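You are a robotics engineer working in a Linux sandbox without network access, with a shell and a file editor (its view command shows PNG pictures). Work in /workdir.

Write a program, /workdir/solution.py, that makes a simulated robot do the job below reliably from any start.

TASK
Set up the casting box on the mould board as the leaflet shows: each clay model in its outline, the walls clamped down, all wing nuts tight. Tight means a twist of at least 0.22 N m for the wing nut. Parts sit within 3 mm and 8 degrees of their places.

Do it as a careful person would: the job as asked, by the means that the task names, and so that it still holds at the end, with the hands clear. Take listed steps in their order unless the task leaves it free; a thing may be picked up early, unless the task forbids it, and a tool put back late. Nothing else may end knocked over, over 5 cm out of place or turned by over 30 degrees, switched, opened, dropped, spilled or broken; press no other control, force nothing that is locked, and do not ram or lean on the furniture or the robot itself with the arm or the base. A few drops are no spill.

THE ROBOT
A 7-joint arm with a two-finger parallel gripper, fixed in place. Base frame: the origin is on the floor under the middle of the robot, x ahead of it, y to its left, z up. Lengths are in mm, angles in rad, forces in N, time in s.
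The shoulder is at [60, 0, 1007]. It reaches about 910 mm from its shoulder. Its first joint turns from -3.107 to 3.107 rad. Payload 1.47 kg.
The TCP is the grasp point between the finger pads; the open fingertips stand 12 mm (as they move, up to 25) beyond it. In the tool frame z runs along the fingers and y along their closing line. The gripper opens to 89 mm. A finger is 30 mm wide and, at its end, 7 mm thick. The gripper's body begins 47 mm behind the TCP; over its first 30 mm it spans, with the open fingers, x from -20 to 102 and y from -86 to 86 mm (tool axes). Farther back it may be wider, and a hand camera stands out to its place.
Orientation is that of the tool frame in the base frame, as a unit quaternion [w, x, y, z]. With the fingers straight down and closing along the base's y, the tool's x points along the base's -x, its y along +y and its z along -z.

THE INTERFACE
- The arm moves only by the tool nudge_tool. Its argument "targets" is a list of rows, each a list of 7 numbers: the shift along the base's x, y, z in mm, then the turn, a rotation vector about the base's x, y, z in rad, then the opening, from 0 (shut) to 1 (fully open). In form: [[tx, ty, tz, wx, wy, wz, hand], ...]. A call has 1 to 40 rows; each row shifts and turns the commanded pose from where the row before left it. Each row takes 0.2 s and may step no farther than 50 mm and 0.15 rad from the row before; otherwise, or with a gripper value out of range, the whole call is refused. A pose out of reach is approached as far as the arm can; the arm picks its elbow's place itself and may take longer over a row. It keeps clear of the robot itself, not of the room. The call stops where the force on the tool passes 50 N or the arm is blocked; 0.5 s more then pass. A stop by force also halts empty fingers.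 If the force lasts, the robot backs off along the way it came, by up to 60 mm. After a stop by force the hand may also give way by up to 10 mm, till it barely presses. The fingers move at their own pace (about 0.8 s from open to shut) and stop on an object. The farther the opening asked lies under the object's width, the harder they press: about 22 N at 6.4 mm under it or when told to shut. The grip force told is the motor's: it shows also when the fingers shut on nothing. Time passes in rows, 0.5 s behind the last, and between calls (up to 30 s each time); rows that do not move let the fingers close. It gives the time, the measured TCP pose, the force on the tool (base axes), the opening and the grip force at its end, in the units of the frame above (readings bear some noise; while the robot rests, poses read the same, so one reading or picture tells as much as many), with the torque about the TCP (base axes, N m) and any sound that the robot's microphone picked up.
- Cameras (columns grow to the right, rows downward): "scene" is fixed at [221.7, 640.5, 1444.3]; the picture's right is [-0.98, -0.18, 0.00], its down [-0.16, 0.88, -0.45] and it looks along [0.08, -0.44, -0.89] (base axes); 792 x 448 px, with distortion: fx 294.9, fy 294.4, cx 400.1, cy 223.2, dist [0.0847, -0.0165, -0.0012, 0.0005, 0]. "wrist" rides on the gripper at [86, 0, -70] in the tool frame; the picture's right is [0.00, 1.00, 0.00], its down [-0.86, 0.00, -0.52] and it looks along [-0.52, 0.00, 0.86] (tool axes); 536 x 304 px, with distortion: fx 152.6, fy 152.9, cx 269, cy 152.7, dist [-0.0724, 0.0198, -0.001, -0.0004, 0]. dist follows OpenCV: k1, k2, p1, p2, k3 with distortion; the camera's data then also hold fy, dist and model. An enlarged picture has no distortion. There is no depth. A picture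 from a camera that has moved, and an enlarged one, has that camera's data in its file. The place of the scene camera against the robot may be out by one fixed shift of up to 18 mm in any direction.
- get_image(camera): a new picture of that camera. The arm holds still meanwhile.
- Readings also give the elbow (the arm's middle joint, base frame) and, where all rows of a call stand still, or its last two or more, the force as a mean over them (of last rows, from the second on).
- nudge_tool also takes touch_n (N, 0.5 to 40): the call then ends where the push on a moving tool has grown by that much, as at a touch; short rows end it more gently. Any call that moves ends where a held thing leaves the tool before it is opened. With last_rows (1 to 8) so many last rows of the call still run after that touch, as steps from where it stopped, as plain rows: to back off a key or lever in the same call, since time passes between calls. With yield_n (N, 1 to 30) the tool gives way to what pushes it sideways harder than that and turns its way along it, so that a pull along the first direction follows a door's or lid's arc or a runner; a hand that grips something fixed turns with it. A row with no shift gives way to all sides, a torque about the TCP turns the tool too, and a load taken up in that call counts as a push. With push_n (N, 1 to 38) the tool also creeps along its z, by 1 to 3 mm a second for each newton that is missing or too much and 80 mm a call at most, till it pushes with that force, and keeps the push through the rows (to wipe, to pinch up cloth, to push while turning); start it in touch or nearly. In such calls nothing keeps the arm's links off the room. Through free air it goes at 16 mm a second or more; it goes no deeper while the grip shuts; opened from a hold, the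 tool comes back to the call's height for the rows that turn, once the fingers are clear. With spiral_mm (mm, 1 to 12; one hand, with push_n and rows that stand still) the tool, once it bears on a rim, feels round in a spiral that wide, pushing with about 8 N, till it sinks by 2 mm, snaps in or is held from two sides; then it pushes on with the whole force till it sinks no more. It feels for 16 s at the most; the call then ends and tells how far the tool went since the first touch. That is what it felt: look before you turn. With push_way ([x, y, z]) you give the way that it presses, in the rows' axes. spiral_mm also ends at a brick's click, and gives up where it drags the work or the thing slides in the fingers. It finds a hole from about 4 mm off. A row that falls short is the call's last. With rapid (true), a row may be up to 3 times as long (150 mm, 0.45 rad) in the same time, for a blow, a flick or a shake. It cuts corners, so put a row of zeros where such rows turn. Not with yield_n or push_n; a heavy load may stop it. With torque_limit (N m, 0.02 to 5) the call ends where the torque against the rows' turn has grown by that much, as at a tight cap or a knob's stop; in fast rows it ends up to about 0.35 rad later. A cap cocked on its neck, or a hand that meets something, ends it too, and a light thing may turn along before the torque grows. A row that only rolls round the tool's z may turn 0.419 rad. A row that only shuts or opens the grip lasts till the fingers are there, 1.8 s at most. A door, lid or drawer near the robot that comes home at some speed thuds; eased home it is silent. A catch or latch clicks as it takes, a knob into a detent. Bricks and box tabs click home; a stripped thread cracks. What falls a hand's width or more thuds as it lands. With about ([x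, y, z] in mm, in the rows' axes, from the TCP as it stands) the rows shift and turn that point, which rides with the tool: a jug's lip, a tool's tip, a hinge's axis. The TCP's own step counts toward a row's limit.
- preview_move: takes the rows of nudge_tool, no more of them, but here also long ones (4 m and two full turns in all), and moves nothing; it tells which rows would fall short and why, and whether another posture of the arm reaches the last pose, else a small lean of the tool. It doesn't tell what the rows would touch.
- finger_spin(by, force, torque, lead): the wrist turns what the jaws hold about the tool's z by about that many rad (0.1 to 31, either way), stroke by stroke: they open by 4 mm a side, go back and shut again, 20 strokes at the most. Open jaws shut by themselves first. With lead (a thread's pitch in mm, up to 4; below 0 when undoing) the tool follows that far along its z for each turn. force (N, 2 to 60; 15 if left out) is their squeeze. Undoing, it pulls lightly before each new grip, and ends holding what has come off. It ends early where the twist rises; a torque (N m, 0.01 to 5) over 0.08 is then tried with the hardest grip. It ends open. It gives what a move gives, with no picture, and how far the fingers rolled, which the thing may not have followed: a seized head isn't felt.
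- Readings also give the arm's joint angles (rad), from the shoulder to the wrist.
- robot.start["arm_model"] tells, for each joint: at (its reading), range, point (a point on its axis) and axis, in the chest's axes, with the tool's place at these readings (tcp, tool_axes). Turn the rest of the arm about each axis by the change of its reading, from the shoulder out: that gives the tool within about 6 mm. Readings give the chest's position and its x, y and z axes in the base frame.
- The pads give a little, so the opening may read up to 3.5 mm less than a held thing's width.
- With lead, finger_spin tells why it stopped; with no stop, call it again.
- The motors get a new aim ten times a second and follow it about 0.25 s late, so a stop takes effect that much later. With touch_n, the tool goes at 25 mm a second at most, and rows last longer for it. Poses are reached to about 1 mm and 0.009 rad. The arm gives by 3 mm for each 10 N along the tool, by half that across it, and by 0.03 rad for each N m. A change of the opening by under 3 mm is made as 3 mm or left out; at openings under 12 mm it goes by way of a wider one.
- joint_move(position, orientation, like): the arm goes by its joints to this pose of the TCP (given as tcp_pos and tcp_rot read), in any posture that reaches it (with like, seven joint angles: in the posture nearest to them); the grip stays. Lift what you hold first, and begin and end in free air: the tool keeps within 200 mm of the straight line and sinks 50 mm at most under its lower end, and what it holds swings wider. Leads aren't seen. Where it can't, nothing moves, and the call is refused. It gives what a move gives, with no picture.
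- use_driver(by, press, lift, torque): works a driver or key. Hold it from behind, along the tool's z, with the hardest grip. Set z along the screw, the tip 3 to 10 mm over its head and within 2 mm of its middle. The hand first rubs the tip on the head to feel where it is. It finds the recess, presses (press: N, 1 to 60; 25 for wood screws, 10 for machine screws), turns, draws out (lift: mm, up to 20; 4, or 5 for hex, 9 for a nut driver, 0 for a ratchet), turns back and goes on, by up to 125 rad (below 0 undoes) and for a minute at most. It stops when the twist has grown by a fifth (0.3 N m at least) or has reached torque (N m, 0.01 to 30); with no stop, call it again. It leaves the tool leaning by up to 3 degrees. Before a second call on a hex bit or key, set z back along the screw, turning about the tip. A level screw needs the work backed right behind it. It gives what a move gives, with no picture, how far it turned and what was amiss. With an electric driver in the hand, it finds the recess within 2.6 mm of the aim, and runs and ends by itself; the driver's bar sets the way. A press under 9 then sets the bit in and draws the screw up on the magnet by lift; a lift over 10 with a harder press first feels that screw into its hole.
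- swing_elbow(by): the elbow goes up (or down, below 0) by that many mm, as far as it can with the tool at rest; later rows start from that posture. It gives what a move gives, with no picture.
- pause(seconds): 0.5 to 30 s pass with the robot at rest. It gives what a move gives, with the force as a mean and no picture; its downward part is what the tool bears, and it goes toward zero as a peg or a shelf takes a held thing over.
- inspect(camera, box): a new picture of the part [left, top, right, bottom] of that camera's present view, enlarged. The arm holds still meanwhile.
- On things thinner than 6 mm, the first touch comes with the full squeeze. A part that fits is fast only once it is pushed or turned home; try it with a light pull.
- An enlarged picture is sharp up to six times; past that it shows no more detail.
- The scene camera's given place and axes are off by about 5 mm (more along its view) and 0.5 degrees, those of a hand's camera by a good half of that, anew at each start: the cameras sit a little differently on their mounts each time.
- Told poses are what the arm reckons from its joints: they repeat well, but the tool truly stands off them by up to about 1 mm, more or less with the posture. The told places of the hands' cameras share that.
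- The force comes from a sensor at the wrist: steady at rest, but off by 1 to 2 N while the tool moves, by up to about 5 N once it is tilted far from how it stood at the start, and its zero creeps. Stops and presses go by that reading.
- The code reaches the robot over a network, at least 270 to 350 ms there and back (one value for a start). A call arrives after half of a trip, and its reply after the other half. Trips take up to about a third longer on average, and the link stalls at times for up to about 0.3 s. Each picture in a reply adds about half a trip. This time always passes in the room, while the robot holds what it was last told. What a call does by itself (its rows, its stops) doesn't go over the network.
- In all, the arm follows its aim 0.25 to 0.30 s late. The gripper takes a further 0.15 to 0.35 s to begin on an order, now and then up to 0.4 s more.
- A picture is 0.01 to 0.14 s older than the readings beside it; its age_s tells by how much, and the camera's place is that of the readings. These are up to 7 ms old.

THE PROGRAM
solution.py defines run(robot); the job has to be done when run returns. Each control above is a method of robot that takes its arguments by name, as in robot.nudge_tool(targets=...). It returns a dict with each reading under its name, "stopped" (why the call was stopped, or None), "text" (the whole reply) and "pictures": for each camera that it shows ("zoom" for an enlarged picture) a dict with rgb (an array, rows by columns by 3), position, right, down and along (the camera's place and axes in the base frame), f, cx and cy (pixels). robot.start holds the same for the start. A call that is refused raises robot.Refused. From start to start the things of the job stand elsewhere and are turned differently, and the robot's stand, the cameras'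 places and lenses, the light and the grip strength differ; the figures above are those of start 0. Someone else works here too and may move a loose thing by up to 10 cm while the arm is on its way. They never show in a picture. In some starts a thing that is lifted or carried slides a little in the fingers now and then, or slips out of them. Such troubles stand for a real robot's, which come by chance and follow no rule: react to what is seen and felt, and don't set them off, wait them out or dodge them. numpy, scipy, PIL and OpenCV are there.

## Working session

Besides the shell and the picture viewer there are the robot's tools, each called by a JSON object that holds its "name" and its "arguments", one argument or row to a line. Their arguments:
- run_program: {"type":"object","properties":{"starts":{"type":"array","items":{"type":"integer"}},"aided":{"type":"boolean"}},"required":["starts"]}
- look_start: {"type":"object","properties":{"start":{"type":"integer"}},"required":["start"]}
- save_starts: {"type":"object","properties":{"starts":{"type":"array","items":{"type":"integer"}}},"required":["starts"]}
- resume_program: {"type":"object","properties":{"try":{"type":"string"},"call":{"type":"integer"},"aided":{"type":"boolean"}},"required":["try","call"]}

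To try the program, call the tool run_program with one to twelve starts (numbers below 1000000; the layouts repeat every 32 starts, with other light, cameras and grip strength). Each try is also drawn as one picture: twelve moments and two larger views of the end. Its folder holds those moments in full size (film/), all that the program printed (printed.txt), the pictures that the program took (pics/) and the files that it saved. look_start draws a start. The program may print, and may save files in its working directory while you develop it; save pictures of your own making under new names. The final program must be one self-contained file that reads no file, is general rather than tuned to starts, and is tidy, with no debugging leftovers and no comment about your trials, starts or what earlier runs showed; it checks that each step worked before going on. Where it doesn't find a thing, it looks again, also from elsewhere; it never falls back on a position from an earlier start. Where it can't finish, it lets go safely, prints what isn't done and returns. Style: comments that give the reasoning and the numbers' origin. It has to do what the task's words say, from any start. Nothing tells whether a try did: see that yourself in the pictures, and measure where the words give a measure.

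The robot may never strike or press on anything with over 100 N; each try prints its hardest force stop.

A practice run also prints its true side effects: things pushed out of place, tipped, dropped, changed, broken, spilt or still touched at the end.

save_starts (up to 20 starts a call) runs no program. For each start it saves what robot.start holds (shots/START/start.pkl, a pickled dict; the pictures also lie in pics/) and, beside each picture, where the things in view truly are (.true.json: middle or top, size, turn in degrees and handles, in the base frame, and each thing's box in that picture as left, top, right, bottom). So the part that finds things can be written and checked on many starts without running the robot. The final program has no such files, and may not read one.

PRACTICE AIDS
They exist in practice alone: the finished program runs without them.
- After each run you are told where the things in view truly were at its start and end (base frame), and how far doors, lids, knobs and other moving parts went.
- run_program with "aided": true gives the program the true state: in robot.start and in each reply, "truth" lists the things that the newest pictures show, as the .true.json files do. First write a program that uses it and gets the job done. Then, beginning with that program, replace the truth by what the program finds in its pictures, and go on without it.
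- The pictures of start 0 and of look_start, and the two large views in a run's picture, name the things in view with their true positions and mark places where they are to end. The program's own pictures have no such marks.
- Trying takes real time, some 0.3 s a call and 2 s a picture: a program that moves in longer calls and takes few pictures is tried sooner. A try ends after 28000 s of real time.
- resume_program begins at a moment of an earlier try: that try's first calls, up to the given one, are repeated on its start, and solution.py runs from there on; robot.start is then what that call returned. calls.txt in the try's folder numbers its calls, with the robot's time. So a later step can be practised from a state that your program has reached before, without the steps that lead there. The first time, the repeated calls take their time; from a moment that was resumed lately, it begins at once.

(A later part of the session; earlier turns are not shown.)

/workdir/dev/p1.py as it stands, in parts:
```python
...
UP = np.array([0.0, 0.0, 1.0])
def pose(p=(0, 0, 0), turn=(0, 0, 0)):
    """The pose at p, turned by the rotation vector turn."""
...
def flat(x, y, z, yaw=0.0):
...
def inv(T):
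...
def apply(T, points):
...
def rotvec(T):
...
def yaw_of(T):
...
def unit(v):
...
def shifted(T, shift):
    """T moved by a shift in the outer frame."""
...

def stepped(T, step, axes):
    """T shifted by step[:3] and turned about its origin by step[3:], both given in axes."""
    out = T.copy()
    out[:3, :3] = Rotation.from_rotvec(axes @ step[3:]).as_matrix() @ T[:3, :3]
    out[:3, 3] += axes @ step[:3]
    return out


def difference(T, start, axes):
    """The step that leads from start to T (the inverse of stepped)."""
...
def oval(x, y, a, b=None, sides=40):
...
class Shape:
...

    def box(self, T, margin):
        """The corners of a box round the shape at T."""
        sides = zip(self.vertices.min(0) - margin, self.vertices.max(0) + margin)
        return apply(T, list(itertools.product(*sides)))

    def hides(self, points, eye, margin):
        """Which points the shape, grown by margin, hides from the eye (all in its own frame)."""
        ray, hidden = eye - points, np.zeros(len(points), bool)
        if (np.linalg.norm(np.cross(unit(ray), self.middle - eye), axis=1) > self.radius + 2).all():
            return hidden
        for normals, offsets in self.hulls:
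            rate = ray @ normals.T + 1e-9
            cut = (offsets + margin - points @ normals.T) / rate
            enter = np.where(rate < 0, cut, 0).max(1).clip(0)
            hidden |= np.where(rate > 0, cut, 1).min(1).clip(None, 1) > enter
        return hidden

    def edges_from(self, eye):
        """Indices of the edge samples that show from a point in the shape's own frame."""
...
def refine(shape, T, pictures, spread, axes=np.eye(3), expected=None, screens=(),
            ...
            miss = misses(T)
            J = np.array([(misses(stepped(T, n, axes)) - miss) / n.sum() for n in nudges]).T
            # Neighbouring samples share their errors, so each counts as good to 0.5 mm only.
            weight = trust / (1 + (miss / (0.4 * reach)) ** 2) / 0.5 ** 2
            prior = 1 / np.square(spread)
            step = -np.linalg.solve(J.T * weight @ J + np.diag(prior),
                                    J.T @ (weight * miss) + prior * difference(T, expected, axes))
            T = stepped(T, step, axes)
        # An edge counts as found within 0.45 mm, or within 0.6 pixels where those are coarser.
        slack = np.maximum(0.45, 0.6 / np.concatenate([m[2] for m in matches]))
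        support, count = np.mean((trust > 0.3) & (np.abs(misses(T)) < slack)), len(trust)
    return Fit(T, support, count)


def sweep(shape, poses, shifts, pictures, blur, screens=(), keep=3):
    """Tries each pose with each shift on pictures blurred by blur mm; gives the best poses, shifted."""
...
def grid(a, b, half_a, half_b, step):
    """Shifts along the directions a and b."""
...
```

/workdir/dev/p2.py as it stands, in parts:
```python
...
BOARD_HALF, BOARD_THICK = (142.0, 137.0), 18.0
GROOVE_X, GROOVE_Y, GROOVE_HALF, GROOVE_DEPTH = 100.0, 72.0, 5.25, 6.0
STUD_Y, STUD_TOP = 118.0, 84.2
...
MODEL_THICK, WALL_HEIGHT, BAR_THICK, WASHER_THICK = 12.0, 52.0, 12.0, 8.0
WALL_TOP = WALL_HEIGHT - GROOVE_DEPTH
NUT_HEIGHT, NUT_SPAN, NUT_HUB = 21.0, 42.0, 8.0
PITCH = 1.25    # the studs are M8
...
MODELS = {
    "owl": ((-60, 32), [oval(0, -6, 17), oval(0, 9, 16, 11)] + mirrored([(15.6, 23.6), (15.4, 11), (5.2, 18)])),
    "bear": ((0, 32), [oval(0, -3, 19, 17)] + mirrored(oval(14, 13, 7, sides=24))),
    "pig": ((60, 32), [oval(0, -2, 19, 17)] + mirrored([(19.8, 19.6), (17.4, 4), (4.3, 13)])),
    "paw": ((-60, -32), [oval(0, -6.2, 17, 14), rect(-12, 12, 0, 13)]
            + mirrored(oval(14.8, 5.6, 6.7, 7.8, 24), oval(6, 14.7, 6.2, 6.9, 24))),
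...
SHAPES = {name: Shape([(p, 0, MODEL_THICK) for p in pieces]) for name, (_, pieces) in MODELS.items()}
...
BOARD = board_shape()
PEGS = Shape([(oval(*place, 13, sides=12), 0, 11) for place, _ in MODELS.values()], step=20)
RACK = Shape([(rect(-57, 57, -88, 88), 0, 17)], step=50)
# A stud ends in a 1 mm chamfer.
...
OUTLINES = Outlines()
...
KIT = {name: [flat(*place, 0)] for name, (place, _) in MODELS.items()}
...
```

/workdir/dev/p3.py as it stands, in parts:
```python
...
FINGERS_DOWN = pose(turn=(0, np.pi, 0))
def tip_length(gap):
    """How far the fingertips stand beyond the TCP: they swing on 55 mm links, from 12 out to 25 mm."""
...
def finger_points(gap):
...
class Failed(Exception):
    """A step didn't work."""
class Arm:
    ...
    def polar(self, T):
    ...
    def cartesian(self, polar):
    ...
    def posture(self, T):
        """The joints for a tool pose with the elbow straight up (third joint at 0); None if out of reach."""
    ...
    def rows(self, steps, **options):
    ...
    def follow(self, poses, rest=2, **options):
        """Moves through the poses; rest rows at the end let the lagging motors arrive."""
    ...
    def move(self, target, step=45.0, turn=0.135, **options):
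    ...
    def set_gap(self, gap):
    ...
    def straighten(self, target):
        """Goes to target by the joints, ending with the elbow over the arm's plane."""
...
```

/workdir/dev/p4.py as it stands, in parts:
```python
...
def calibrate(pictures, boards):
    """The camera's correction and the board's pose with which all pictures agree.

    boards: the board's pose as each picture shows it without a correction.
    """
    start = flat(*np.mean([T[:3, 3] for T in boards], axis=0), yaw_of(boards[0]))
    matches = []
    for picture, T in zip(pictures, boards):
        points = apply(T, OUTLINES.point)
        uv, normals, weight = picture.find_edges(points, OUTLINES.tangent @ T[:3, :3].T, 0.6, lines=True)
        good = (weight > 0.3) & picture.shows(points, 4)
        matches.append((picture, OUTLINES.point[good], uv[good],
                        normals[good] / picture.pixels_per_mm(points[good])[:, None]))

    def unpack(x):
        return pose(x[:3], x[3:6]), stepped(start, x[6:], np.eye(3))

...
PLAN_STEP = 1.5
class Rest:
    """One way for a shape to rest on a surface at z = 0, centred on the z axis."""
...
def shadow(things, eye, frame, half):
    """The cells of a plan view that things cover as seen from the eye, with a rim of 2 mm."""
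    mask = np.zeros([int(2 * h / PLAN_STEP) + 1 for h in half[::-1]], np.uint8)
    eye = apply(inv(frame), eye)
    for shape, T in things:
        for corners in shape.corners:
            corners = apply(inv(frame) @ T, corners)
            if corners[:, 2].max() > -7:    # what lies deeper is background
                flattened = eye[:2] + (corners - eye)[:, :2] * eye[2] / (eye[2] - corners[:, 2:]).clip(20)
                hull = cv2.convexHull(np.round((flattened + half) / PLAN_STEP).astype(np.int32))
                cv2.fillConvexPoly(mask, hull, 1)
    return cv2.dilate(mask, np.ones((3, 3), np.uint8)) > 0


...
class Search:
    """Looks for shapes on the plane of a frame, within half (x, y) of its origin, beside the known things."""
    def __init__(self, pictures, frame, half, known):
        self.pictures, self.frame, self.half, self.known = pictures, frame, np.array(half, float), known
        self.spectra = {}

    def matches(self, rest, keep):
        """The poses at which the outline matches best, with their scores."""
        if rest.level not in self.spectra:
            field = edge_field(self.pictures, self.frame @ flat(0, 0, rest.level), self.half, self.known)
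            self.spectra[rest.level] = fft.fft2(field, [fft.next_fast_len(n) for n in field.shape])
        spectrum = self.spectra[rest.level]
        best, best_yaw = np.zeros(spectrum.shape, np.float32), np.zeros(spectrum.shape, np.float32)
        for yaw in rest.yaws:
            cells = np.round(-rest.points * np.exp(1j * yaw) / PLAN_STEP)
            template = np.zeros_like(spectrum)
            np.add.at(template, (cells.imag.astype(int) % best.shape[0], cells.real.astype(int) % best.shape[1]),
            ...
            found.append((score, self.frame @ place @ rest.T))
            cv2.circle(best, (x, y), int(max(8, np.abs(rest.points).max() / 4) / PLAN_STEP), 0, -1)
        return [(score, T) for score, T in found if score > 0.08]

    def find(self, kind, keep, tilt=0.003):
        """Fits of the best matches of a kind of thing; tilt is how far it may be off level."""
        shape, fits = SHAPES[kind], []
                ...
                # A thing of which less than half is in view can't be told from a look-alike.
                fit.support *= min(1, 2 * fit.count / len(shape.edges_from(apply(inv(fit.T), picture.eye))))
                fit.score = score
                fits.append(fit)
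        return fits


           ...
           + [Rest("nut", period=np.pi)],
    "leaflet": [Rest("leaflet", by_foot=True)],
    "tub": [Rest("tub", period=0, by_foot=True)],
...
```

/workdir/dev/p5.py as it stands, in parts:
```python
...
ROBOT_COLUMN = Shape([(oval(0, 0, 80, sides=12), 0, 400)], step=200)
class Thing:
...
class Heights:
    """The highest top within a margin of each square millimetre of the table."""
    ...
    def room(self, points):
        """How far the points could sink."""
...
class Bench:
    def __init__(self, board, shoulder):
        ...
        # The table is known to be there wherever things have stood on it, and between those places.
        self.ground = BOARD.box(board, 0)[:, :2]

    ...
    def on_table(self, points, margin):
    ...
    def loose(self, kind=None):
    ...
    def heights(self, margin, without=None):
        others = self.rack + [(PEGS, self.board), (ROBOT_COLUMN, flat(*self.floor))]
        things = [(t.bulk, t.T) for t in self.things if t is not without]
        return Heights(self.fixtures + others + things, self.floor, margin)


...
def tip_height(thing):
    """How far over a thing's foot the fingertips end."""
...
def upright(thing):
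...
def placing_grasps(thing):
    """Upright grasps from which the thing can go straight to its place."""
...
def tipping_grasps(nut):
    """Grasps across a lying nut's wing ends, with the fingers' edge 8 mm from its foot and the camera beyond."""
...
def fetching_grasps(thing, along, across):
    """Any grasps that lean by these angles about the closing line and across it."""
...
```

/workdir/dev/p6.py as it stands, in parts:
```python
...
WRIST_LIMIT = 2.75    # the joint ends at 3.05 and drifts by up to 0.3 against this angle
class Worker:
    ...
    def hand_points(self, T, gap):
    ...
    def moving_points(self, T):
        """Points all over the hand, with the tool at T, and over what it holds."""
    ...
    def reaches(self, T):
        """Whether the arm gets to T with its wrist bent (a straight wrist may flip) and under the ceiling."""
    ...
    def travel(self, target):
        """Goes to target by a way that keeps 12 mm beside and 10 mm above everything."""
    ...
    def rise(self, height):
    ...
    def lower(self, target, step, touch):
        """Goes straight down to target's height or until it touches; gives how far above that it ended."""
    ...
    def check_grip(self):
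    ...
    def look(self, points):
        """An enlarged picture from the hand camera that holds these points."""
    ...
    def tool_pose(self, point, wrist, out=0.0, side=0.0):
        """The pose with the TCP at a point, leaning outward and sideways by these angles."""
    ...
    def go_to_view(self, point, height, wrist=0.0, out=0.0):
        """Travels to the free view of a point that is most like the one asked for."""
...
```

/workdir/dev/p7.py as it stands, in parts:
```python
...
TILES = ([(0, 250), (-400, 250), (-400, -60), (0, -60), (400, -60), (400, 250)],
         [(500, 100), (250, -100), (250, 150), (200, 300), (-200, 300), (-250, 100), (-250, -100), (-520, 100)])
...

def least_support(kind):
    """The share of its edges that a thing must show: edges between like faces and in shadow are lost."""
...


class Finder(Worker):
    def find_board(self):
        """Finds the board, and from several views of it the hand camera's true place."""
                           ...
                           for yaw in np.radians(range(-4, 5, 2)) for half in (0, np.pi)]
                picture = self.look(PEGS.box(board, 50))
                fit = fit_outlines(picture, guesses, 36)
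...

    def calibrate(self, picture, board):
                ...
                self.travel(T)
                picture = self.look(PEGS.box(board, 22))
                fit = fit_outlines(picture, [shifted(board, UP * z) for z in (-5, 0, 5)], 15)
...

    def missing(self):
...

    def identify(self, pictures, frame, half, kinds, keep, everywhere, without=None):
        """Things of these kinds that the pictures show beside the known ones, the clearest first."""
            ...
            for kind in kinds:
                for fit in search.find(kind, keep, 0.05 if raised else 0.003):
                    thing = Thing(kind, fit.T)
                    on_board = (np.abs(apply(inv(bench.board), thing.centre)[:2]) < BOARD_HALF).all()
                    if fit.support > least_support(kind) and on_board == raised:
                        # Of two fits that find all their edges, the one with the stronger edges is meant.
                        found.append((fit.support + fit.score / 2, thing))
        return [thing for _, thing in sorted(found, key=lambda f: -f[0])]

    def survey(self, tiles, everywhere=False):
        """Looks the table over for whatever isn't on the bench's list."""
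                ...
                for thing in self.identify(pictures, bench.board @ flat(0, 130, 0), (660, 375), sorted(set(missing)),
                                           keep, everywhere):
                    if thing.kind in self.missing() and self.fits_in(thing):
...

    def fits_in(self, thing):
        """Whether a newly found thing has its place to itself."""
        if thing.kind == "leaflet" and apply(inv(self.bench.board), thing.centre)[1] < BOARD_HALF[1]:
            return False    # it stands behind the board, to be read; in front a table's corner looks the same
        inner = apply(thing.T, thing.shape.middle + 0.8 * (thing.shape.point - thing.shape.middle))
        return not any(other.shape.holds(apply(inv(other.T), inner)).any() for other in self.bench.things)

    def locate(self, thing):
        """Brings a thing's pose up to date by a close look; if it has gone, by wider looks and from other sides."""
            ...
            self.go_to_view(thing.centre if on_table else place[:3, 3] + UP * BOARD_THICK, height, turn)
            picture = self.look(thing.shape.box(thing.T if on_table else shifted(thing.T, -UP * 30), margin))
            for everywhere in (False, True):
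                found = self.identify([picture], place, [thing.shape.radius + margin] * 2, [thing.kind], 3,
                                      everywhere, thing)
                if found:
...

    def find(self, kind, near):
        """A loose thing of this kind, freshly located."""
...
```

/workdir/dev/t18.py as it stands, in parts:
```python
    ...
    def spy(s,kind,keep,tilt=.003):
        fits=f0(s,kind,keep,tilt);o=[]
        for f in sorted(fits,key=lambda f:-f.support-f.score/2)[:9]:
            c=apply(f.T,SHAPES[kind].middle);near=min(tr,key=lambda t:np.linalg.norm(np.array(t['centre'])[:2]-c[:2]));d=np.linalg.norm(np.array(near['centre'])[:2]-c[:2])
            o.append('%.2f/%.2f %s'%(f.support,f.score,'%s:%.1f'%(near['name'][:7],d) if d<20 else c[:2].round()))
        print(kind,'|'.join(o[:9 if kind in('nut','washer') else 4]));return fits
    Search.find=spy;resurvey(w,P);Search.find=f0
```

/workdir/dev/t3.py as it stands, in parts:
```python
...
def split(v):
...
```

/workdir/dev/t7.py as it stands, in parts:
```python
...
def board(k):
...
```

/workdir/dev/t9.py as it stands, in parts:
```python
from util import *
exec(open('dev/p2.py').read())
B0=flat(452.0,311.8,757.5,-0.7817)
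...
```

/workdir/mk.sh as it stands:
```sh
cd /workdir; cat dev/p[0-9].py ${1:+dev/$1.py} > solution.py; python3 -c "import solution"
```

```bash
cd /workdir && python3 - <<'E'
def sub(f,a,b):
    s=open(f).read();assert s.count(a)==1,(f,a,s.count(a));open(f,'w').write(s.replace(a,b))
sub('dev/p4.py','''            corners = apply(inv(frame) @ T, corners)
            if corners[:, 2].max() > -7:    # what lies deeper is background
                flattened = eye[:2] + (corners - eye)[:, :2] * eye[2] / (eye[2] - corners[:, 2:]).clip(20)
                hull = cv2.convexHull(np.round((flattened + half) / PLAN_STEP).astype(np.int32))
                cv2.fillConvexPoly(mask, hull, 1)
''','''            corners = apply(inv(frame) @ T, corners)
            flattened = eye[:2] + (corners - eye)[:, :2] * eye[2] / (eye[2] - corners[:, 2:]).clip(20)
            cv2.fillConvexPoly(mask, cv2.convexHull(np.round((flattened + half) / PLAN_STEP).astype(np.int32)), 1)
''')
sub('dev/p4.py','''        self.pictures, self.frame, self.half, self.known = pictures, frame, np.array(half, float), known
''','''        self.pictures, self.frame, self.half = pictures, frame, np.array(half, float)
        # What lies under the plane is background.
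        self.known = [(shape, T) for shape, T in known if apply(T, shape.vertices)[:, 2].max() > frame[2, 3] + 1]
''')
sub('dev/p4.py','''            cv2.circle(best, (x, y), int(max(8, np.abs(rest.points).max() / 4) / PLAN_STEP), 0, -1)
''','''            # A long thing also matches all along itself.
            axes = int(max(6, rest.points.real.max() / 2.5) / PLAN_STEP), int(5 / PLAN_STEP)
            cv2.ellipse(best, (x, y), axes, float(np.degrees(best_yaw[y, x])), 0, 360, 0, -1)
''')
sub('dev/p4.py','''                fit.support *= min(1, 2 * fit.count / len(shape.edges_from(apply(inv(fit.T), picture.eye))))
                fit.score = score
                fits.append(fit)
''','''                in_view = min(1, 2 * fit.count / len(shape.edges_from(apply(inv(fit.T), picture.eye))))
                fits.append((fit.support * in_view + score / 2, fit.T))
''')
sub('dev/p4.py','''"""Fits of the best matches of a kind of thing; tilt is how far it may be off level."""''','''"""The best matches of a kind of thing, which may be off level by tilt, as (merit, fitted pose).

        The merit adds half the match's score to the fit's support: the true thing gets 0.8 to 1.3.
        """''')
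sub('dev/p4.py','''[Rest("leaflet", by_foot=True)]''','''[Rest("leaflet", flat(0, 0, 0, yaw), np.pi, by_foot=True) for yaw in (0, np.pi)]''')
sub('dev/p1.py','''within 0.6 pixels where those are coarser.
        slack = np.maximum(0.45, 0.6 /''','''within 0.7 pixels where those are coarser.
        slack = np.maximum(0.45, 0.7 /''')
sub('dev/p7.py','''                for fit in search.find(kind, keep, 0.05 if raised else 0.003):
                    thing = Thing(kind, fit.T)
''','''                for merit, T in search.find(kind, keep, 0.05 if raised else 0.003):
                    thing = Thing(kind, T)
''')
sub('dev/p7.py','''                    if fit.support > least_support(kind) and on_board == raised:
                        # Of two fits that find all their edges, the one with the stronger edges is meant.
                        found.append((fit.support + fit.score / 2, thing))
''','''                    if merit > least and on_board == raised:
                        found.append((merit, thing))
''')
sub('dev/p7.py','kinds, keep, everywhere, without=None','kinds, keep, least, everywhere, without=None')
sub('dev/p7.py','''                                           keep, everywhere):''','''                                           keep, 0.72, everywhere):''')
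sub('dev/p7.py','''[thing.kind], 3,
                                      everywhere''','''[thing.kind], 4,
                                      0.75 if thing.long else 0.9, everywhere''')
s=open('dev/p7.py').read();i=s.index('def least_support');j=s.index('class Finder');open('dev/p7.py','w').write(s[:i]+s[j:])
sub('dev/p7.py','''        if thing.kind == "leaflet" and apply(inv(self.bench.board), thing.centre)[1] < BOARD_HALF[1]:
            return False    # it stands behind the board, to be read; in front a table's corner looks the same
''','''        x, y, _ = apply(inv(thing.T), self.bench.board[:3, 3])
        if thing.kind == "leaflet" and (-y < abs(x) or apply(inv(self.bench.board), thing.centre)[1] < 0):
            return False    # it stands behind the board and faces it; elsewhere a table's corner looks the same
''')
sub('dev/t18.py',"for f in sorted(fits,key=lambda f:-f.support-f.score/2)[:9]:","for m,T in sorted(fits,key=lambda f:-f[0])[:9]:")
sub('dev/t18.py',"apply(f.T,","apply(T,")
sub('dev/t18.py',"'%.2f/%.2f %s'%(f.support,f.score,","'%.2f %s'%(m,")
sub('dev/t18.py',"Search.find=f0","Search.find=f0;print(run,w.missing())")
E
python3 dev/t18.py 016_start11 016_start14
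```

```text
leaflet 0.91 [538. 740.]|0.91 [538. 740.]|0.87 [-41. 655.]|0.84 [520.  92.]
tub 0.84 [862. 437.]|0.35 [196. 632.]|0.35 [-130.  937.]|0.29 [-275.  789.]
long wall 1.26 long mo:0.7|1.08 long mo:1.3|0.83 short m:0.9|0.74 [115. 636.]
short wall 1.23 short m:1.2|1.17 short m:1.0|1.02 short m:9.8|0.91 [105. 699.]
bar 1.28 clamp b:1.5|1.27 clamp b:0.5|0.96 [178. 699.]|0.91 [361. 676.]
bear 1.01 bear mo:0.9|0.93 pig mod:0.9|0.74 paw mod:1.5|0.73 bear mo:4.2
heart 1.24 heart m:0.2|0.81 heart m:7.4|0.80 heart m:6.9|0.74 heart m:6.8
leaf 1.28 leaf mo:0.5|1.20 leaf mo:0.5|0.70 [556. 144.]|0.70 pig mod:6.0
owl 1.13 owl mod:0.7|0.78 paw mod:2.0|0.68 pig mod:3.7|0.66 pig mod:4.0
paw 1.22 paw mod:0.1|0.81 owl mod:3.3|0.70 bear mo:0.2|0.63 pig mod:0.7
pig 1.18 pig mod:0.4|0.93 bear mo:0.8|0.80 owl mod:4.1|0.66 heart m:6.0
nut 1.10 [552. 487.]|1.07 [415. 247.]|0.95 [558. 144.]|0.91 [523. 324.]|0.84 [558. 143.]|0.81 [551. 489.]|0.67 [177. 250.]|0.66 [523. 324.]|0.63 [414. 245.]
washer 1.17 thick w:1.1|1.02 thick w:0.3|0.98 thick w:0.3|0.95 thick w:0.5|0.76 thick w:7.9|0.65 thick w:7.0|0.63 thick w:8.0|0.61 [787.  61.]|0.61 [136. 554.]
016_start11 []
leaflet 0.90 [ 62. 549.]|0.84 [622.  -9.]|0.83 [696. 601.]|0.82 [696. 601.]
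tub 0.84 [969. 333.]|0.61 [966. 328.]|0.32 [-21. 833.]|0.29 [1010.  377.]
long wall 1.15 long mo:0.4|1.12 long mo:0.8|0.90 short m:2.2|0.88 short m:2.7
short wall 1.24 short m:0.6|1.17 short m:0.2|0.96 short m:8.9|0.95 [148. 483.]
bar 1.37 clamp b:0.4|1.09 clamp b:0.7|0.98 [314. 625.]|0.91 [258. 713.]
bear 1.29 bear mo:0.5|1.06 pig mod:0.8|0.91 paw mod:6.3|0.88 bear mo:6.2
heart 1.30 heart m:1.1|0.79 heart m:6.3|0.79 pig mod:7.9|0.77 pig mod:6.2
leaf 1.30 leaf mo:0.5|0.94 leaf mo:5.5|0.83 [615. -58.]|0.81 paw mod:6.3
owl 1.28 owl mod:1.1|0.83 pig mod:4.7|0.81 bear mo:4.7|0.80 pig mod:4.2
paw 1.24 paw mod:0.6|0.89 bear mo:1.5|0.80 owl mod:2.4|0.75 pig mod:1.6
pig 1.22 pig mod:0.2|1.03 bear mo:0.1|0.75 owl mod:3.4|0.70 bear mo:4.9
nut 1.18 [612. -59.]|1.01 [659. 222.]|1.01 [615. 411.]|0.98 [612. -58.]|0.93 [608. 314.]|0.79 [615. 410.]|0.78 [620. -68.]|0.74 [244. 202.]|0.71 [661. 224.]
washer 1.24 thick w:0.7|1.23 thick w:0.9|1.21 thick w:0.3|1.06 thick w:1.2|0.69 [ 48. 532.]|0.68 thick w:5.9|0.68 thick w:9.0|0.63 thick w:4.9|0.62 thick w:4.4
016_start14 []
```

```bash
cd /workdir && python3 - <<'E'
def sub(f,a,b):
    s=open(f).read();assert s.count(a)>=1,(f,a,s.count(a));open(f,'w').write(s.replace(a,b))
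s=open('dev/p1.py').read();i=s.index('    def box(self');j=s.index('    def hides');s=s[:i]+s[j:]
s=s.replace('''def stepped(''','''def box(points, T, margin):
    """The corners of a box round points that are given in the frame T."""
    return apply(T, list(itertools.product(*zip(points.min(0) - margin, points.max(0) + margin))))


def stepped(''',1);open('dev/p1.py','w').write(s)
sub('dev/p2.py','''PEGS = Shape([(oval(*place, 13, sides=12), 0, 11) for place, _ in MODELS.values()], step=20)
''','')
sub('dev/p5.py','BOARD.box(board, 0)','box(BOARD.vertices, board, 0)')
sub('dev/p5.py','''        others = self.rack + [(PEGS, self.board), (ROBOT_COLUMN, flat(*self.floor))]
        things = [(t.bulk, t.T) for t in self.things if t is not without]
        return Heights(self.fixtures + others + things, self.floor, margin)
''','''        things = [(t.bulk, t.T) for t in self.things if t is not without] + [(ROBOT_COLUMN, flat(*self.floor))]
        # A model's place counts as filled even before it is, for the sake of its pegs.
        pegs = [(SHAPES[name], self.board @ KIT[name][0]) for name in MODELS if not without or name != without.kind]
        return Heights(self.fixtures + self.rack + things + pegs, self.floor, margin)
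''')
sub('dev/p7.py','PEGS.box(board, 50)','box(OUTLINES.point, board, 36)')
sub('dev/p7.py','PEGS.box(board, 22)','box(OUTLINES.point, board, 12)')
sub('dev/p7.py','thing.shape.box(thing.T if','box(thing.shape.vertices, thing.T if')
E
cat > dev/p8.py <<'E'


# ---------------------------------------------------------------------------
# Taking things and putting them in their places.
# ---------------------------------------------------------------------------
# How far above its place a part first meets what takes it (a model meets its pegs).
ENTRY = {"long wall": GROOVE_DEPTH, "short wall": WALL_HEIGHT, "bar": STUD_TOP - WALL_TOP,
         "washer": STUD_TOP - WALL_TOP - BAR_THICK, "nut": 10.5, **dict.fromkeys(MODELS, 11.0)}
# In how many turns about the vertical a part fits its place.
SYMMETRY = {"long wall": 2, "short wall": 2, "bar": 2, "washer": 8, "nut": 24, **dict.fromkeys(MODELS, 1)}
# A nut that is tipped up this far, to 25 degrees from upright, falls onto its foot: its balance point is at 40.
# Tipped farther, the wrist would touch the table.
TIPPING = np.radians(65)


class Fitter(Finder):
    def choose(self, thing, grasps, goals=(), wrist=0.0):
        """The best free grasp, and the best of the goals for it, or None. wrist: its best angle at the goal."""
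        whole = self.bench.heights(6)
        maps = [(self.bench.heights(margin, thing), cost) for margin, cost in ((7, 0), (4, 0.7), (2, 2))]

        def trouble(T, fingers, gap, wrist):
            fingers = apply(T, fingers)
            cost = next((cost for heights, cost in maps if heights.room(fingers) > 0.3), np.inf)
            if cost == np.inf or whole.room(self.hand_points(T, gap)) < 4:
                return np.inf
            in_reach = self.reaches(T) and self.reaches(shifted(T, UP * 50))
            return cost + 0.3 * abs(self.arm.polar(T)[3] - wrist) if in_reach else np.inf

        least, best = np.inf, None
        for grasp in sorted(grasps, key=lambda grasp: grasp.cost):
            cost = grasp.cost + trouble(grasp.T, grasp.fingers, grasp.gap, 0) if grasp.cost < least else np.inf
            for goal in (goals or [None]) if cost < least else []:
                total, gap = cost, round(grasp.width + 8)
                if goals:
                    fingers = np.vstack([finger_points(round(grasp.width)), finger_points(gap)])
                    total += trouble(goal @ inv(grasp.hold), fingers, gap, wrist)
                if total < least:
                    least, best = total, (grasp, goal)
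        return best

    def pick(self, thing, grasp):
        arm = self.arm
        thing.bad_grasps.append(yaw_of(grasp.T))    # until it has held
        arm.set_gap(grasp.gap)
        height = np.ptp(apply(thing.T, thing.shape.vertices)[:, 2])
        self.travel(shifted(grasp.T, UP * (height - tip_height(thing) + 12)))
        if self.lower(grasp.T, 3.5, 4) > 2.5:
            raise Failed(f"a finger met something on the way down to the {thing.kind}")
        arm.set_gap(0)
        if abs(arm.gap - grasp.width) > 4:
            raise Failed(f"the jaws shut to {arm.gap:.0f} mm, the {thing.kind} measures {grasp.width:.0f}")
        self.held, self.hold, self.width = thing, grasp.hold, arm.gap
        self.rise(30)
        thing.bad_grasps.pop()

    def release(self, play=4.0, rise=60.0):
        self.held = None
        self.arm.set_gap(self.arm.gap + 2 * play)
        self.rise(rise)

    def free_spot(self, poses_at):
        """The nearest tool pose with the held thing on a free part of the table.

        poses_at(point) gives the tool poses to try with the TCP over a point.
        """
        arm, bench, thing = self.arm, self.bench, self.held
        # The wide margin leaves room for the fingers on any side afterwards.
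        wide, near = bench.heights(32, thing), bench.heights(10, thing)
        spots = [arm.cartesian([bearing, radius, bench.table + 60, 0, 0, 0])[:3, 3]
                 for radius in range(380, 661, 20) for bearing in np.arange(-1.5, 2.4, 0.05)]
        for spot in sorted(spots, key=lambda spot: np.linalg.norm(spot - arm.T[:3, 3])):
            for T in poses_at(spot) if wide.room(spot[None]) > 59 and bench.on_table([spot], 10) else []:
                T = shifted(T, UP * (bench.table - apply(T @ self.hold, thing.shape.vertices)[:, 2].min()))
                if (wide.room(apply(T @ self.hold, thing.shape.point)) > -1 and near.room(self.hand_points(T, 60)) > 4
                        and bench.on_table(box(thing.shape.vertices, T @ self.hold, 0), 10)):
                    return T
        raise Failed(f"no free spot for the {thing.kind}")

    def set_aside(self):
        """Puts the held thing down where the upright hand reaches it easily."""
        arm, thing = self.arm, self.held

        def poses_at(spot):
            swing = arm.polar(flat(*spot) @ FINGERS_DOWN)[0] - arm.polar(arm.T)[0]
            for turn in (0, 0.5, -0.5, 1, -1, 1.5, -1.5):
                T = flat(*spot, swing + turn) @ pose(turn=rotvec(arm.T))
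                # A lying nut whose wings point at the robot can't be tipped up: the wrist doesn't turn so far.
                awkward = (T @ self.hold)[:3, 2] @ unit(arm.shoulder - spot) > 0.5 and not upright(thing)
                if not awkward and self.reaches(T):
                    yield T

        T = self.free_spot(poses_at)
        self.travel(shifted(T, UP * 20))
        self.lower(shifted(T, -UP * 8), 2, 3)
        self.release(7)

    def fetch(self, thing):
        """Moves a thing from where it can't be taken properly, leaning the hand as little as its reach needs."""
        for along, across in ((0, 0), (0.2, 0), (0.35, 0), (0.5, 0), (0, 0.14), (0.35, 0.14), (0.55, 0.14), (0.7, 0.2)):
            best = self.choose(thing, fetching_grasps(thing, along, across))
            if best:
                self.pick(thing, best[0])
                self.set_aside()
                return True
        return False

    def make_way(self, thing):
        """Gets a thing, or else a neighbour that hems it in, onto a free spot."""
        if self.fetch(thing):
            return
        thing.bad_grasps.append(0.0)
        for other in sorted(self.bench.loose(), key=lambda t: np.linalg.norm(t.centre - thing.centre))[1:4]:
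            if "wall" not in other.kind and self.locate(other) and self.fetch(other):
                return
        raise Failed(f"the {thing.kind} can't be taken where it lies")

    def stand_up(self, nut, grasp):
        """Tips a lying nut onto its foot: the hand leans over, in the arm's own plane, and lets it go on the table."""
        self.pick(nut, grasp)

        def poses_at(spot):
            T = self.tool_pose(spot, 0, TIPPING)
            return [T] if self.arm.posture(T) is not None and self.arm.radius(spot) > 510 else []

        tipped = self.free_spot(poses_at)
        above = self.tool_pose(tipped[:3, 3] + UP * 100, 0)
        self.travel(above)
        if abs(self.arm.joints[2]) > 0.1:
            self.arm.straighten(above)
        try:
            self.move(shifted(tipped, UP * 100))
            self.move(shifted(tipped, UP * 12))
            self.lower(shifted(tipped, -UP * 6), 1.5, 2.5)
            nut.T = flat(*nut.T[:2, 3], self.bench.table, yaw_of(nut.T))
            self.release(7.5, 0)
        finally:
            self.arm.move(shifted(tipped, UP * 100), 20)
            self.arm.move(above)

    def measure_hold(self):
        """Finds how the held thing really sits in the jaws."""
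        thing, tool = self.held, self.arm.T
        shape, axes, expected = thing.shape, tool[:3, :3], tool @ self.hold
        picture = self.look(box(shape.vertices, expected, 14))
        # The jaws square and centre a flat-sided thing; the rest is as the grasp left it.
        firm = (3, 0.3, 0.7, 0.004, 0.01, 0.003) if thing.long else (2.5, 1, 0.7, 0.02, 0.02, 0.1)
        fit = refine(shape, expected, [picture], firm, axes)
        # It may also have slid along the pads, or turned between them.
        pitches, yaws = (np.arange(-0.2, 0.21, 0.02), [0]) if thing.long else [np.arange(-0.3, 0.31, 0.1)] * 2
        pad = pose((0, 0, tip_length(self.width) - 6))
        poses = [tool @ pad @ pose(turn=(0, pitch, yaw)) @ inv(pad) @ self.hold for pitch in pitches for yaw in yaws]
        for guess in sweep(shape, poses, grid(axes[:, 0], axes[:, 2], 14, 8, 1), [picture], 0.7):
            slid = refine(shape, guess, [picture], np.multiply(firm, (1, 1, 4, 1, 4, 1)), axes)
            if slid.support > fit.support + 0.06:
                fit = slid
        if fit.support < 0.45:
            raise Failed(f"the {thing.kind} doesn't sit in the jaws as it should")
        self.hold = inv(tool) @ fit.T
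        return fit

    def seat(self, goal):
        """Lowers the held part into its place. It is in when the hand gets within 2 mm of the place's height."""
        arm, kind = self.arm, self.held.kind
        for _ in range(3):
            self.travel(shifted(goal @ inv(self.hold), UP * (ENTRY[kind] + 12)))
            self.measure_hold()
            home = goal @ inv(self.hold)
            self.move(shifted(home, UP * (ENTRY[kind] + 5)))
            for step, touch in ((2, 3), (1.5, 7)):
                if arm.T[2, 3] - home[2, 3] > 0.8:
                    self.lower(shifted(home, -UP * 4), step, touch)
            for _ in range(3):
                if arm.T[2, 3] - home[2, 3] > 2:    # it rests on a rim
                    arm.rows([np.zeros(6)] * 2, push_n=8, spiral_mm=3, push_way=[0, 0, -1])
                    self.check_grip()
            if arm.T[2, 3] - home[2, 3] <= 2:
                return
            self.rise(home[2, 3] + ENTRY[kind] + 12 - arm.T[2, 3])
        raise Failed(f"the {kind} doesn't go into its place")

    def sits(self, thing):
        """Whether a part is seen at its pose, within 2.3 mm and 5 degrees, from here or from another side."""
        for wrist in (None, 0.8, -0.8):
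            if wrist:
                self.go_to_view(thing.centre, 210 if thing.long else 150, wrist)
            picture = self.look(box(thing.shape.vertices, thing.T, 12))
            fit = refine(thing.shape, thing.T, [picture], (3, 3, 0.2, 0.003, 0.003, 0.1),
                         screens=self.bench.screens(thing))
            off = difference(fit.T, thing.T, np.eye(3))
            if fit.support > 0.5 and np.linalg.norm(off[:3]) < 2.3 and abs(off[5]) < 0.09:
                return True
        return False

    def clear_hand(self):
        """After any trouble: ends with the jaws empty and above the things."""
        self.arm.aim = self.arm.T
        if not self.held:
            self.arm.set_gap(self.arm.gap + 8)
        heights = self.bench.heights(2, self.held)
        self.rise(np.clip(25 - heights.room(self.moving_points(self.arm.T)), 0, 70))
        if self.held:
            self.set_aside()
E
cat > dev/p9.py <<'E'


# ---------------------------------------------------------------------------
# The wing nuts, and the job as a whole.
# ---------------------------------------------------------------------------
THREAD_START = 7.7    # a nut slides down its stud until it is this far above its washer


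class Job(Fitter):
    def grip_nut(self, nut, across_wings):
        """The tool pose that takes a nut on its stud, with the wrist wound back as far as it goes."""
        width, tips, turn = (NUT_SPAN, 5.0, np.pi / 2) if across_wings else (2 * NUT_HUB, 3.0, 0)
        poses = [nut.T @ flat(0, 0, tips + tip_length(width), turn + half) @ FINGERS_DOWN for half in (0, np.pi)]
        return min(poses, key=lambda T: (self.arm.polar(T)[3] + WRIST_LIMIT) % (2 * np.pi))

    def regrip(self, nut, across_wings):
        arm, T = self.arm, self.grip_nut(nut, across_wings)
        arm.set_gap(NUT_SPAN + 10)
        back = arm.polar(arm.aim)[3] - arm.polar(T)[3]
        arm.follow([T @ flat(0, 0, 0, back)], rest=0)
        arm.rows([np.r_[0, 0, 0, 0, 0, back / 8]] * 8 + [np.zeros(6)])
        arm.set_gap(0)
        self.hold = inv(T) @ nut.T

    def turn_nut(self, nut, angle, pace, **options):
        """Turns the gripped nut down its thread, stroke by stroke; says whether the twist stopped it."""
        arm = self.arm
        while angle > 0.01:
            stroke = min(angle, WRIST_LIMIT - arm.polar(arm.aim)[3])
            if stroke < min(angle, 1.0):
                self.regrip(nut, arm.gap > 30)
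                continue
            start, wrist = arm.aim @ self.hold, arm.polar(arm.T)[3]
            turns = np.linspace(0, stroke, int(stroke / pace) + 2)[1:]
            arm.follow([start @ flat(0, 0, -PITCH * a / 2 / np.pi, -a) @ inv(self.hold) for a in turns], 1, **options)
            stroke = arm.polar(arm.T)[3] - wrist if arm.stopped else stroke
            nut.T = nut.T @ flat(0, 0, -PITCH * stroke / 2 / np.pi, -stroke)
            if arm.stopped:
                return True
            angle -= stroke
        return False

    def screw_on(self, nut, seat):
        """Starts the nut that rests on its stud's thread, and runs it down to 1.2 mm above its washer."""
        arm, top = self.arm, self.arm.T[2, 3]
        for _ in range(4):
            # The arm gives by 2.5 mm under 5 N: so much it presses while turning, and then pulls.
            arm.move(shifted(arm.aim, -UP * 2.5))
            self.turn_nut(nut, 4.8, 0.14)
            low = arm.T[2, 3]
            arm.move(shifted(arm.aim, UP * 5.5))
            caught = arm.T[2, 3] - low < 1.5
            arm.move(shifted(arm.aim, UP * (low - arm.aim[2, 3])))
            nut.T[2, 3] = seat[2, 3] + THREAD_START - (top - low)
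            if caught:
                self.held = None
                self.regrip(nut, True)
                self.turn_nut(nut, (nut.T[2, 3] - seat[2, 3] - 1.2) / PITCH * 2 * np.pi, 0.4)
                return
        raise Failed("the nut doesn't take the thread")

    def install(self, kind, place):
        """Gets one part from wherever it is into its place."""
        goal, troubled = self.bench.board @ place, False
        entry = shifted(goal, UP * THREAD_START) if kind == "nut" else goal
        goals = [entry @ flat(0, 0, 0, 2 * np.pi * i / SYMMETRY[kind]) for i in range(SYMMETRY[kind])]
        for _ in range(12):
            try:
                if troubled:
                    self.clear_hand()
                troubled = False
                thing = self.find(kind, goal[:3, 3])
                lying = kind == "nut" and not upright(thing)
                best = (self.choose(thing, tipping_grasps(thing)) if lying else
                        self.choose(thing, placing_grasps(thing), goals, -WRIST_LIMIT * (kind == "nut")))
                if not best:
                    self.make_way(thing)
                elif lying:
                    self.stand_up(thing, best[0])
                else:
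                    self.pick(thing, best[0])
                    self.seat(best[1])
                    thing.T = best[1].copy()
                    if kind == "nut":
                        self.screw_on(thing, goal)
                    self.release(rise=100 if thing.long else 60)
                    if kind == "nut" or self.sits(thing):
                        thing.placed = True
                        return thing
                    raise Failed(f"the {kind} isn't seen in its place")
            except Failed as trouble:
                print(f"{trouble}; trying again")
                troubled = True
        raise Failed(f"a {kind} couldn't be put in its place")

    def run(self):
        self.find_board()
        for tiles in TILES:
            if self.missing():
                self.survey(tiles)
        for kind, places in KIT.items():
            for place in places:
                self.install(kind, place)


def run(robot):
    job = Job(robot)
    try:
        job.run()
    except Failed as trouble:
        print(f"Not done: {trouble}.")
E
cat > dev/dbg.py <<'E'


# ---- development trace ----
import pickle,time as _time,traceback
np.set_printoptions(precision=1,suppress=True,linewidth=220)
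_S=dict(calls=0,t=0,shots=[],job=None,states={},depth=0)
class _Spy:
    def __init__(s,r): s.r=r;s.start=r.start;s.Refused=r.Refused
    def __getattr__(s,n):
        def f(**k):
            d=getattr(s.r,n)(**k);_S['calls']+=1;_S['t']=d.get('t',_S['t']);st=d.get('stopped')
            extra=[l for l in d['text'].split('\n') if any(w in l for w in('sound','heard','spiral','felt','short','reach','thud','crack','click'))]
            if n!='inspect' and (extra or (st and 'as much as was asked' not in st) or 'push_n' in k): _log('  !',n,{a:b for a,b in k.items() if a!='targets'} if n=='nudge_tool' else '',(st or '')[:160],[e[:200] for e in extra if e[:30]!=(st or '')[:30]],'gap',d.get('finger_gap'),'F',d.get('force'))
            return d
        return f
def _log(*a): print('%4d %4.0f'%(_S['calls'],_S['t']),*a)
def _d(A,B,axes=np.eye(3)): return difference(A,B,axes)*[1,1,1,57.3,57.3,57.3]
def _state(j): return dict(c=j.correction,B=j.bench.board,things=[(t.kind,t.T.copy(),t.placed) for t in j.bench.things],rack=[T for _,T in j.bench.rack],ground=j.bench.ground,mount=j.mount,ceiling=j.ceiling,aim=j.arm.aim,hand=j.arm.hand)
def _wrap(name,after):
    f=getattr(Job,name)
    def g(s,*a,**k):
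        pre=(s.hold,a[0].T.copy() if a and hasattr(a[0],'kind') else None);r=f(s,*a,**k);after(s,r,pre,*a,**k);return r
    setattr(Job,name,g)
_wrap('calibrate',lambda s,r,p,*a:_log('cal',s.correction[:3,3],np.degrees(rotvec(s.correction)).round(2).tolist(),s.bench.board[:3,3],'%.2f'%np.degrees(yaw_of(s.bench.board))))
_wrap('survey',lambda s,r,p,*a,**k:(_log('survey missing',s.missing()),_S['states'].setdefault('survey',_state(s))))
_wrap('locate',lambda s,r,p,t:_log('locate',t.kind,r,t.centre,'moved %.1f'%np.linalg.norm(t.T[:3,3]-p[1][:3,3]),'merit',_S.get('merit'),'r %.0f'%s.arm.radius(t.centre)))
_wrap('pick',lambda s,r,p,t,g:_log('pick',t.kind,'w %.1f gap %.1f play %.1f'%(g.width,s.arm.gap,(g.gap-g.width)/2),'polar',s.arm.polar(g.T)[3:].round(2).tolist(),'J3 %.2f'%s.arm.joints[2]))
_wrap('measure_hold',lambda s,r,p:_log(' hold',_d(s.hold,p[0]),'sup %.2f'%r.support))
_wrap('lower',lambda s,r,p,T,st,to:_log('  lower %.1f'%r,bool(s.arm.stopped),'err',_d(s.arm.T,s.arm.aim)[[0,1,5]].round(2).tolist()) if s.held else (_log('  lower(pick) %.1f'%r) if s.arm.stopped else None))
_wrap('seat',lambda s,r,p,g:_log(' seated',_d(s.arm.T@s.hold,g,g[:3,:3]),'F',s.arm.force))
_wrap('sits',lambda s,r,p,t:_log(' sits',r,_S.get('fit')))
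_wrap('set_aside',lambda s,r,p:_log(' aside',s.arm.T[:3,3]))
_wrap('stand_up',lambda s,r,p,n,g:_log(' stood',n.centre,s.arm.joints))
_wrap('turn_nut',lambda s,r,p,n,a,pace,**k:_log('  turn %.1f'%a,r,'z %.2f'%(n.T[2,3]-s.bench.board[2,3]-66),'tcp %.1f'%(s.arm.T[2,3]-s.bench.board[2,3]),'gap',s.arm.gap,'F',s.arm.force,'M %.2f'%s.arm.torque[2]))
def _inst(s,r,p,k,pl): _S['states'][_S['calls']]=_state(s);_log('== installed',k)
_wrap('install',_inst)
def _look(s,pic,p,pts): _S['shots'].append(dict(call=_S['calls'],rgb=pic.rgb,f=pic.f,centre=pic.centre,told=pic.told,T=s.arm.T,gap=s.arm.gap,hold=s.hold if s.held else None,kind=s.held and s.held.kind))
_wrap('look',_look)
_find=Search.find
def _f(s,*a,**k):
    r=_find(s,*a,**k);_S['merit']=[round(float(m),2) for m,_ in sorted(r,key=lambda x:-x[0])[:2]];return r
Search.find=_f
_refine=refine
def refine(sh,T,*a,**k):
    r=_refine(sh,T,*a,**k);_S['fit']='%s sup %.2f'%(_d(r.T,T),r.support);return r
_run=run
def run(robot):
    try: _run(_Spy(robot))
    finally:
        _log('end, cpu %.0f'%_time.process_time());pickle.dump(dict(shots=_S['shots'],states=_S['states']),open('trace.pkl','wb'))
E
sh mk.sh dbg
```

```text
(no output)
```

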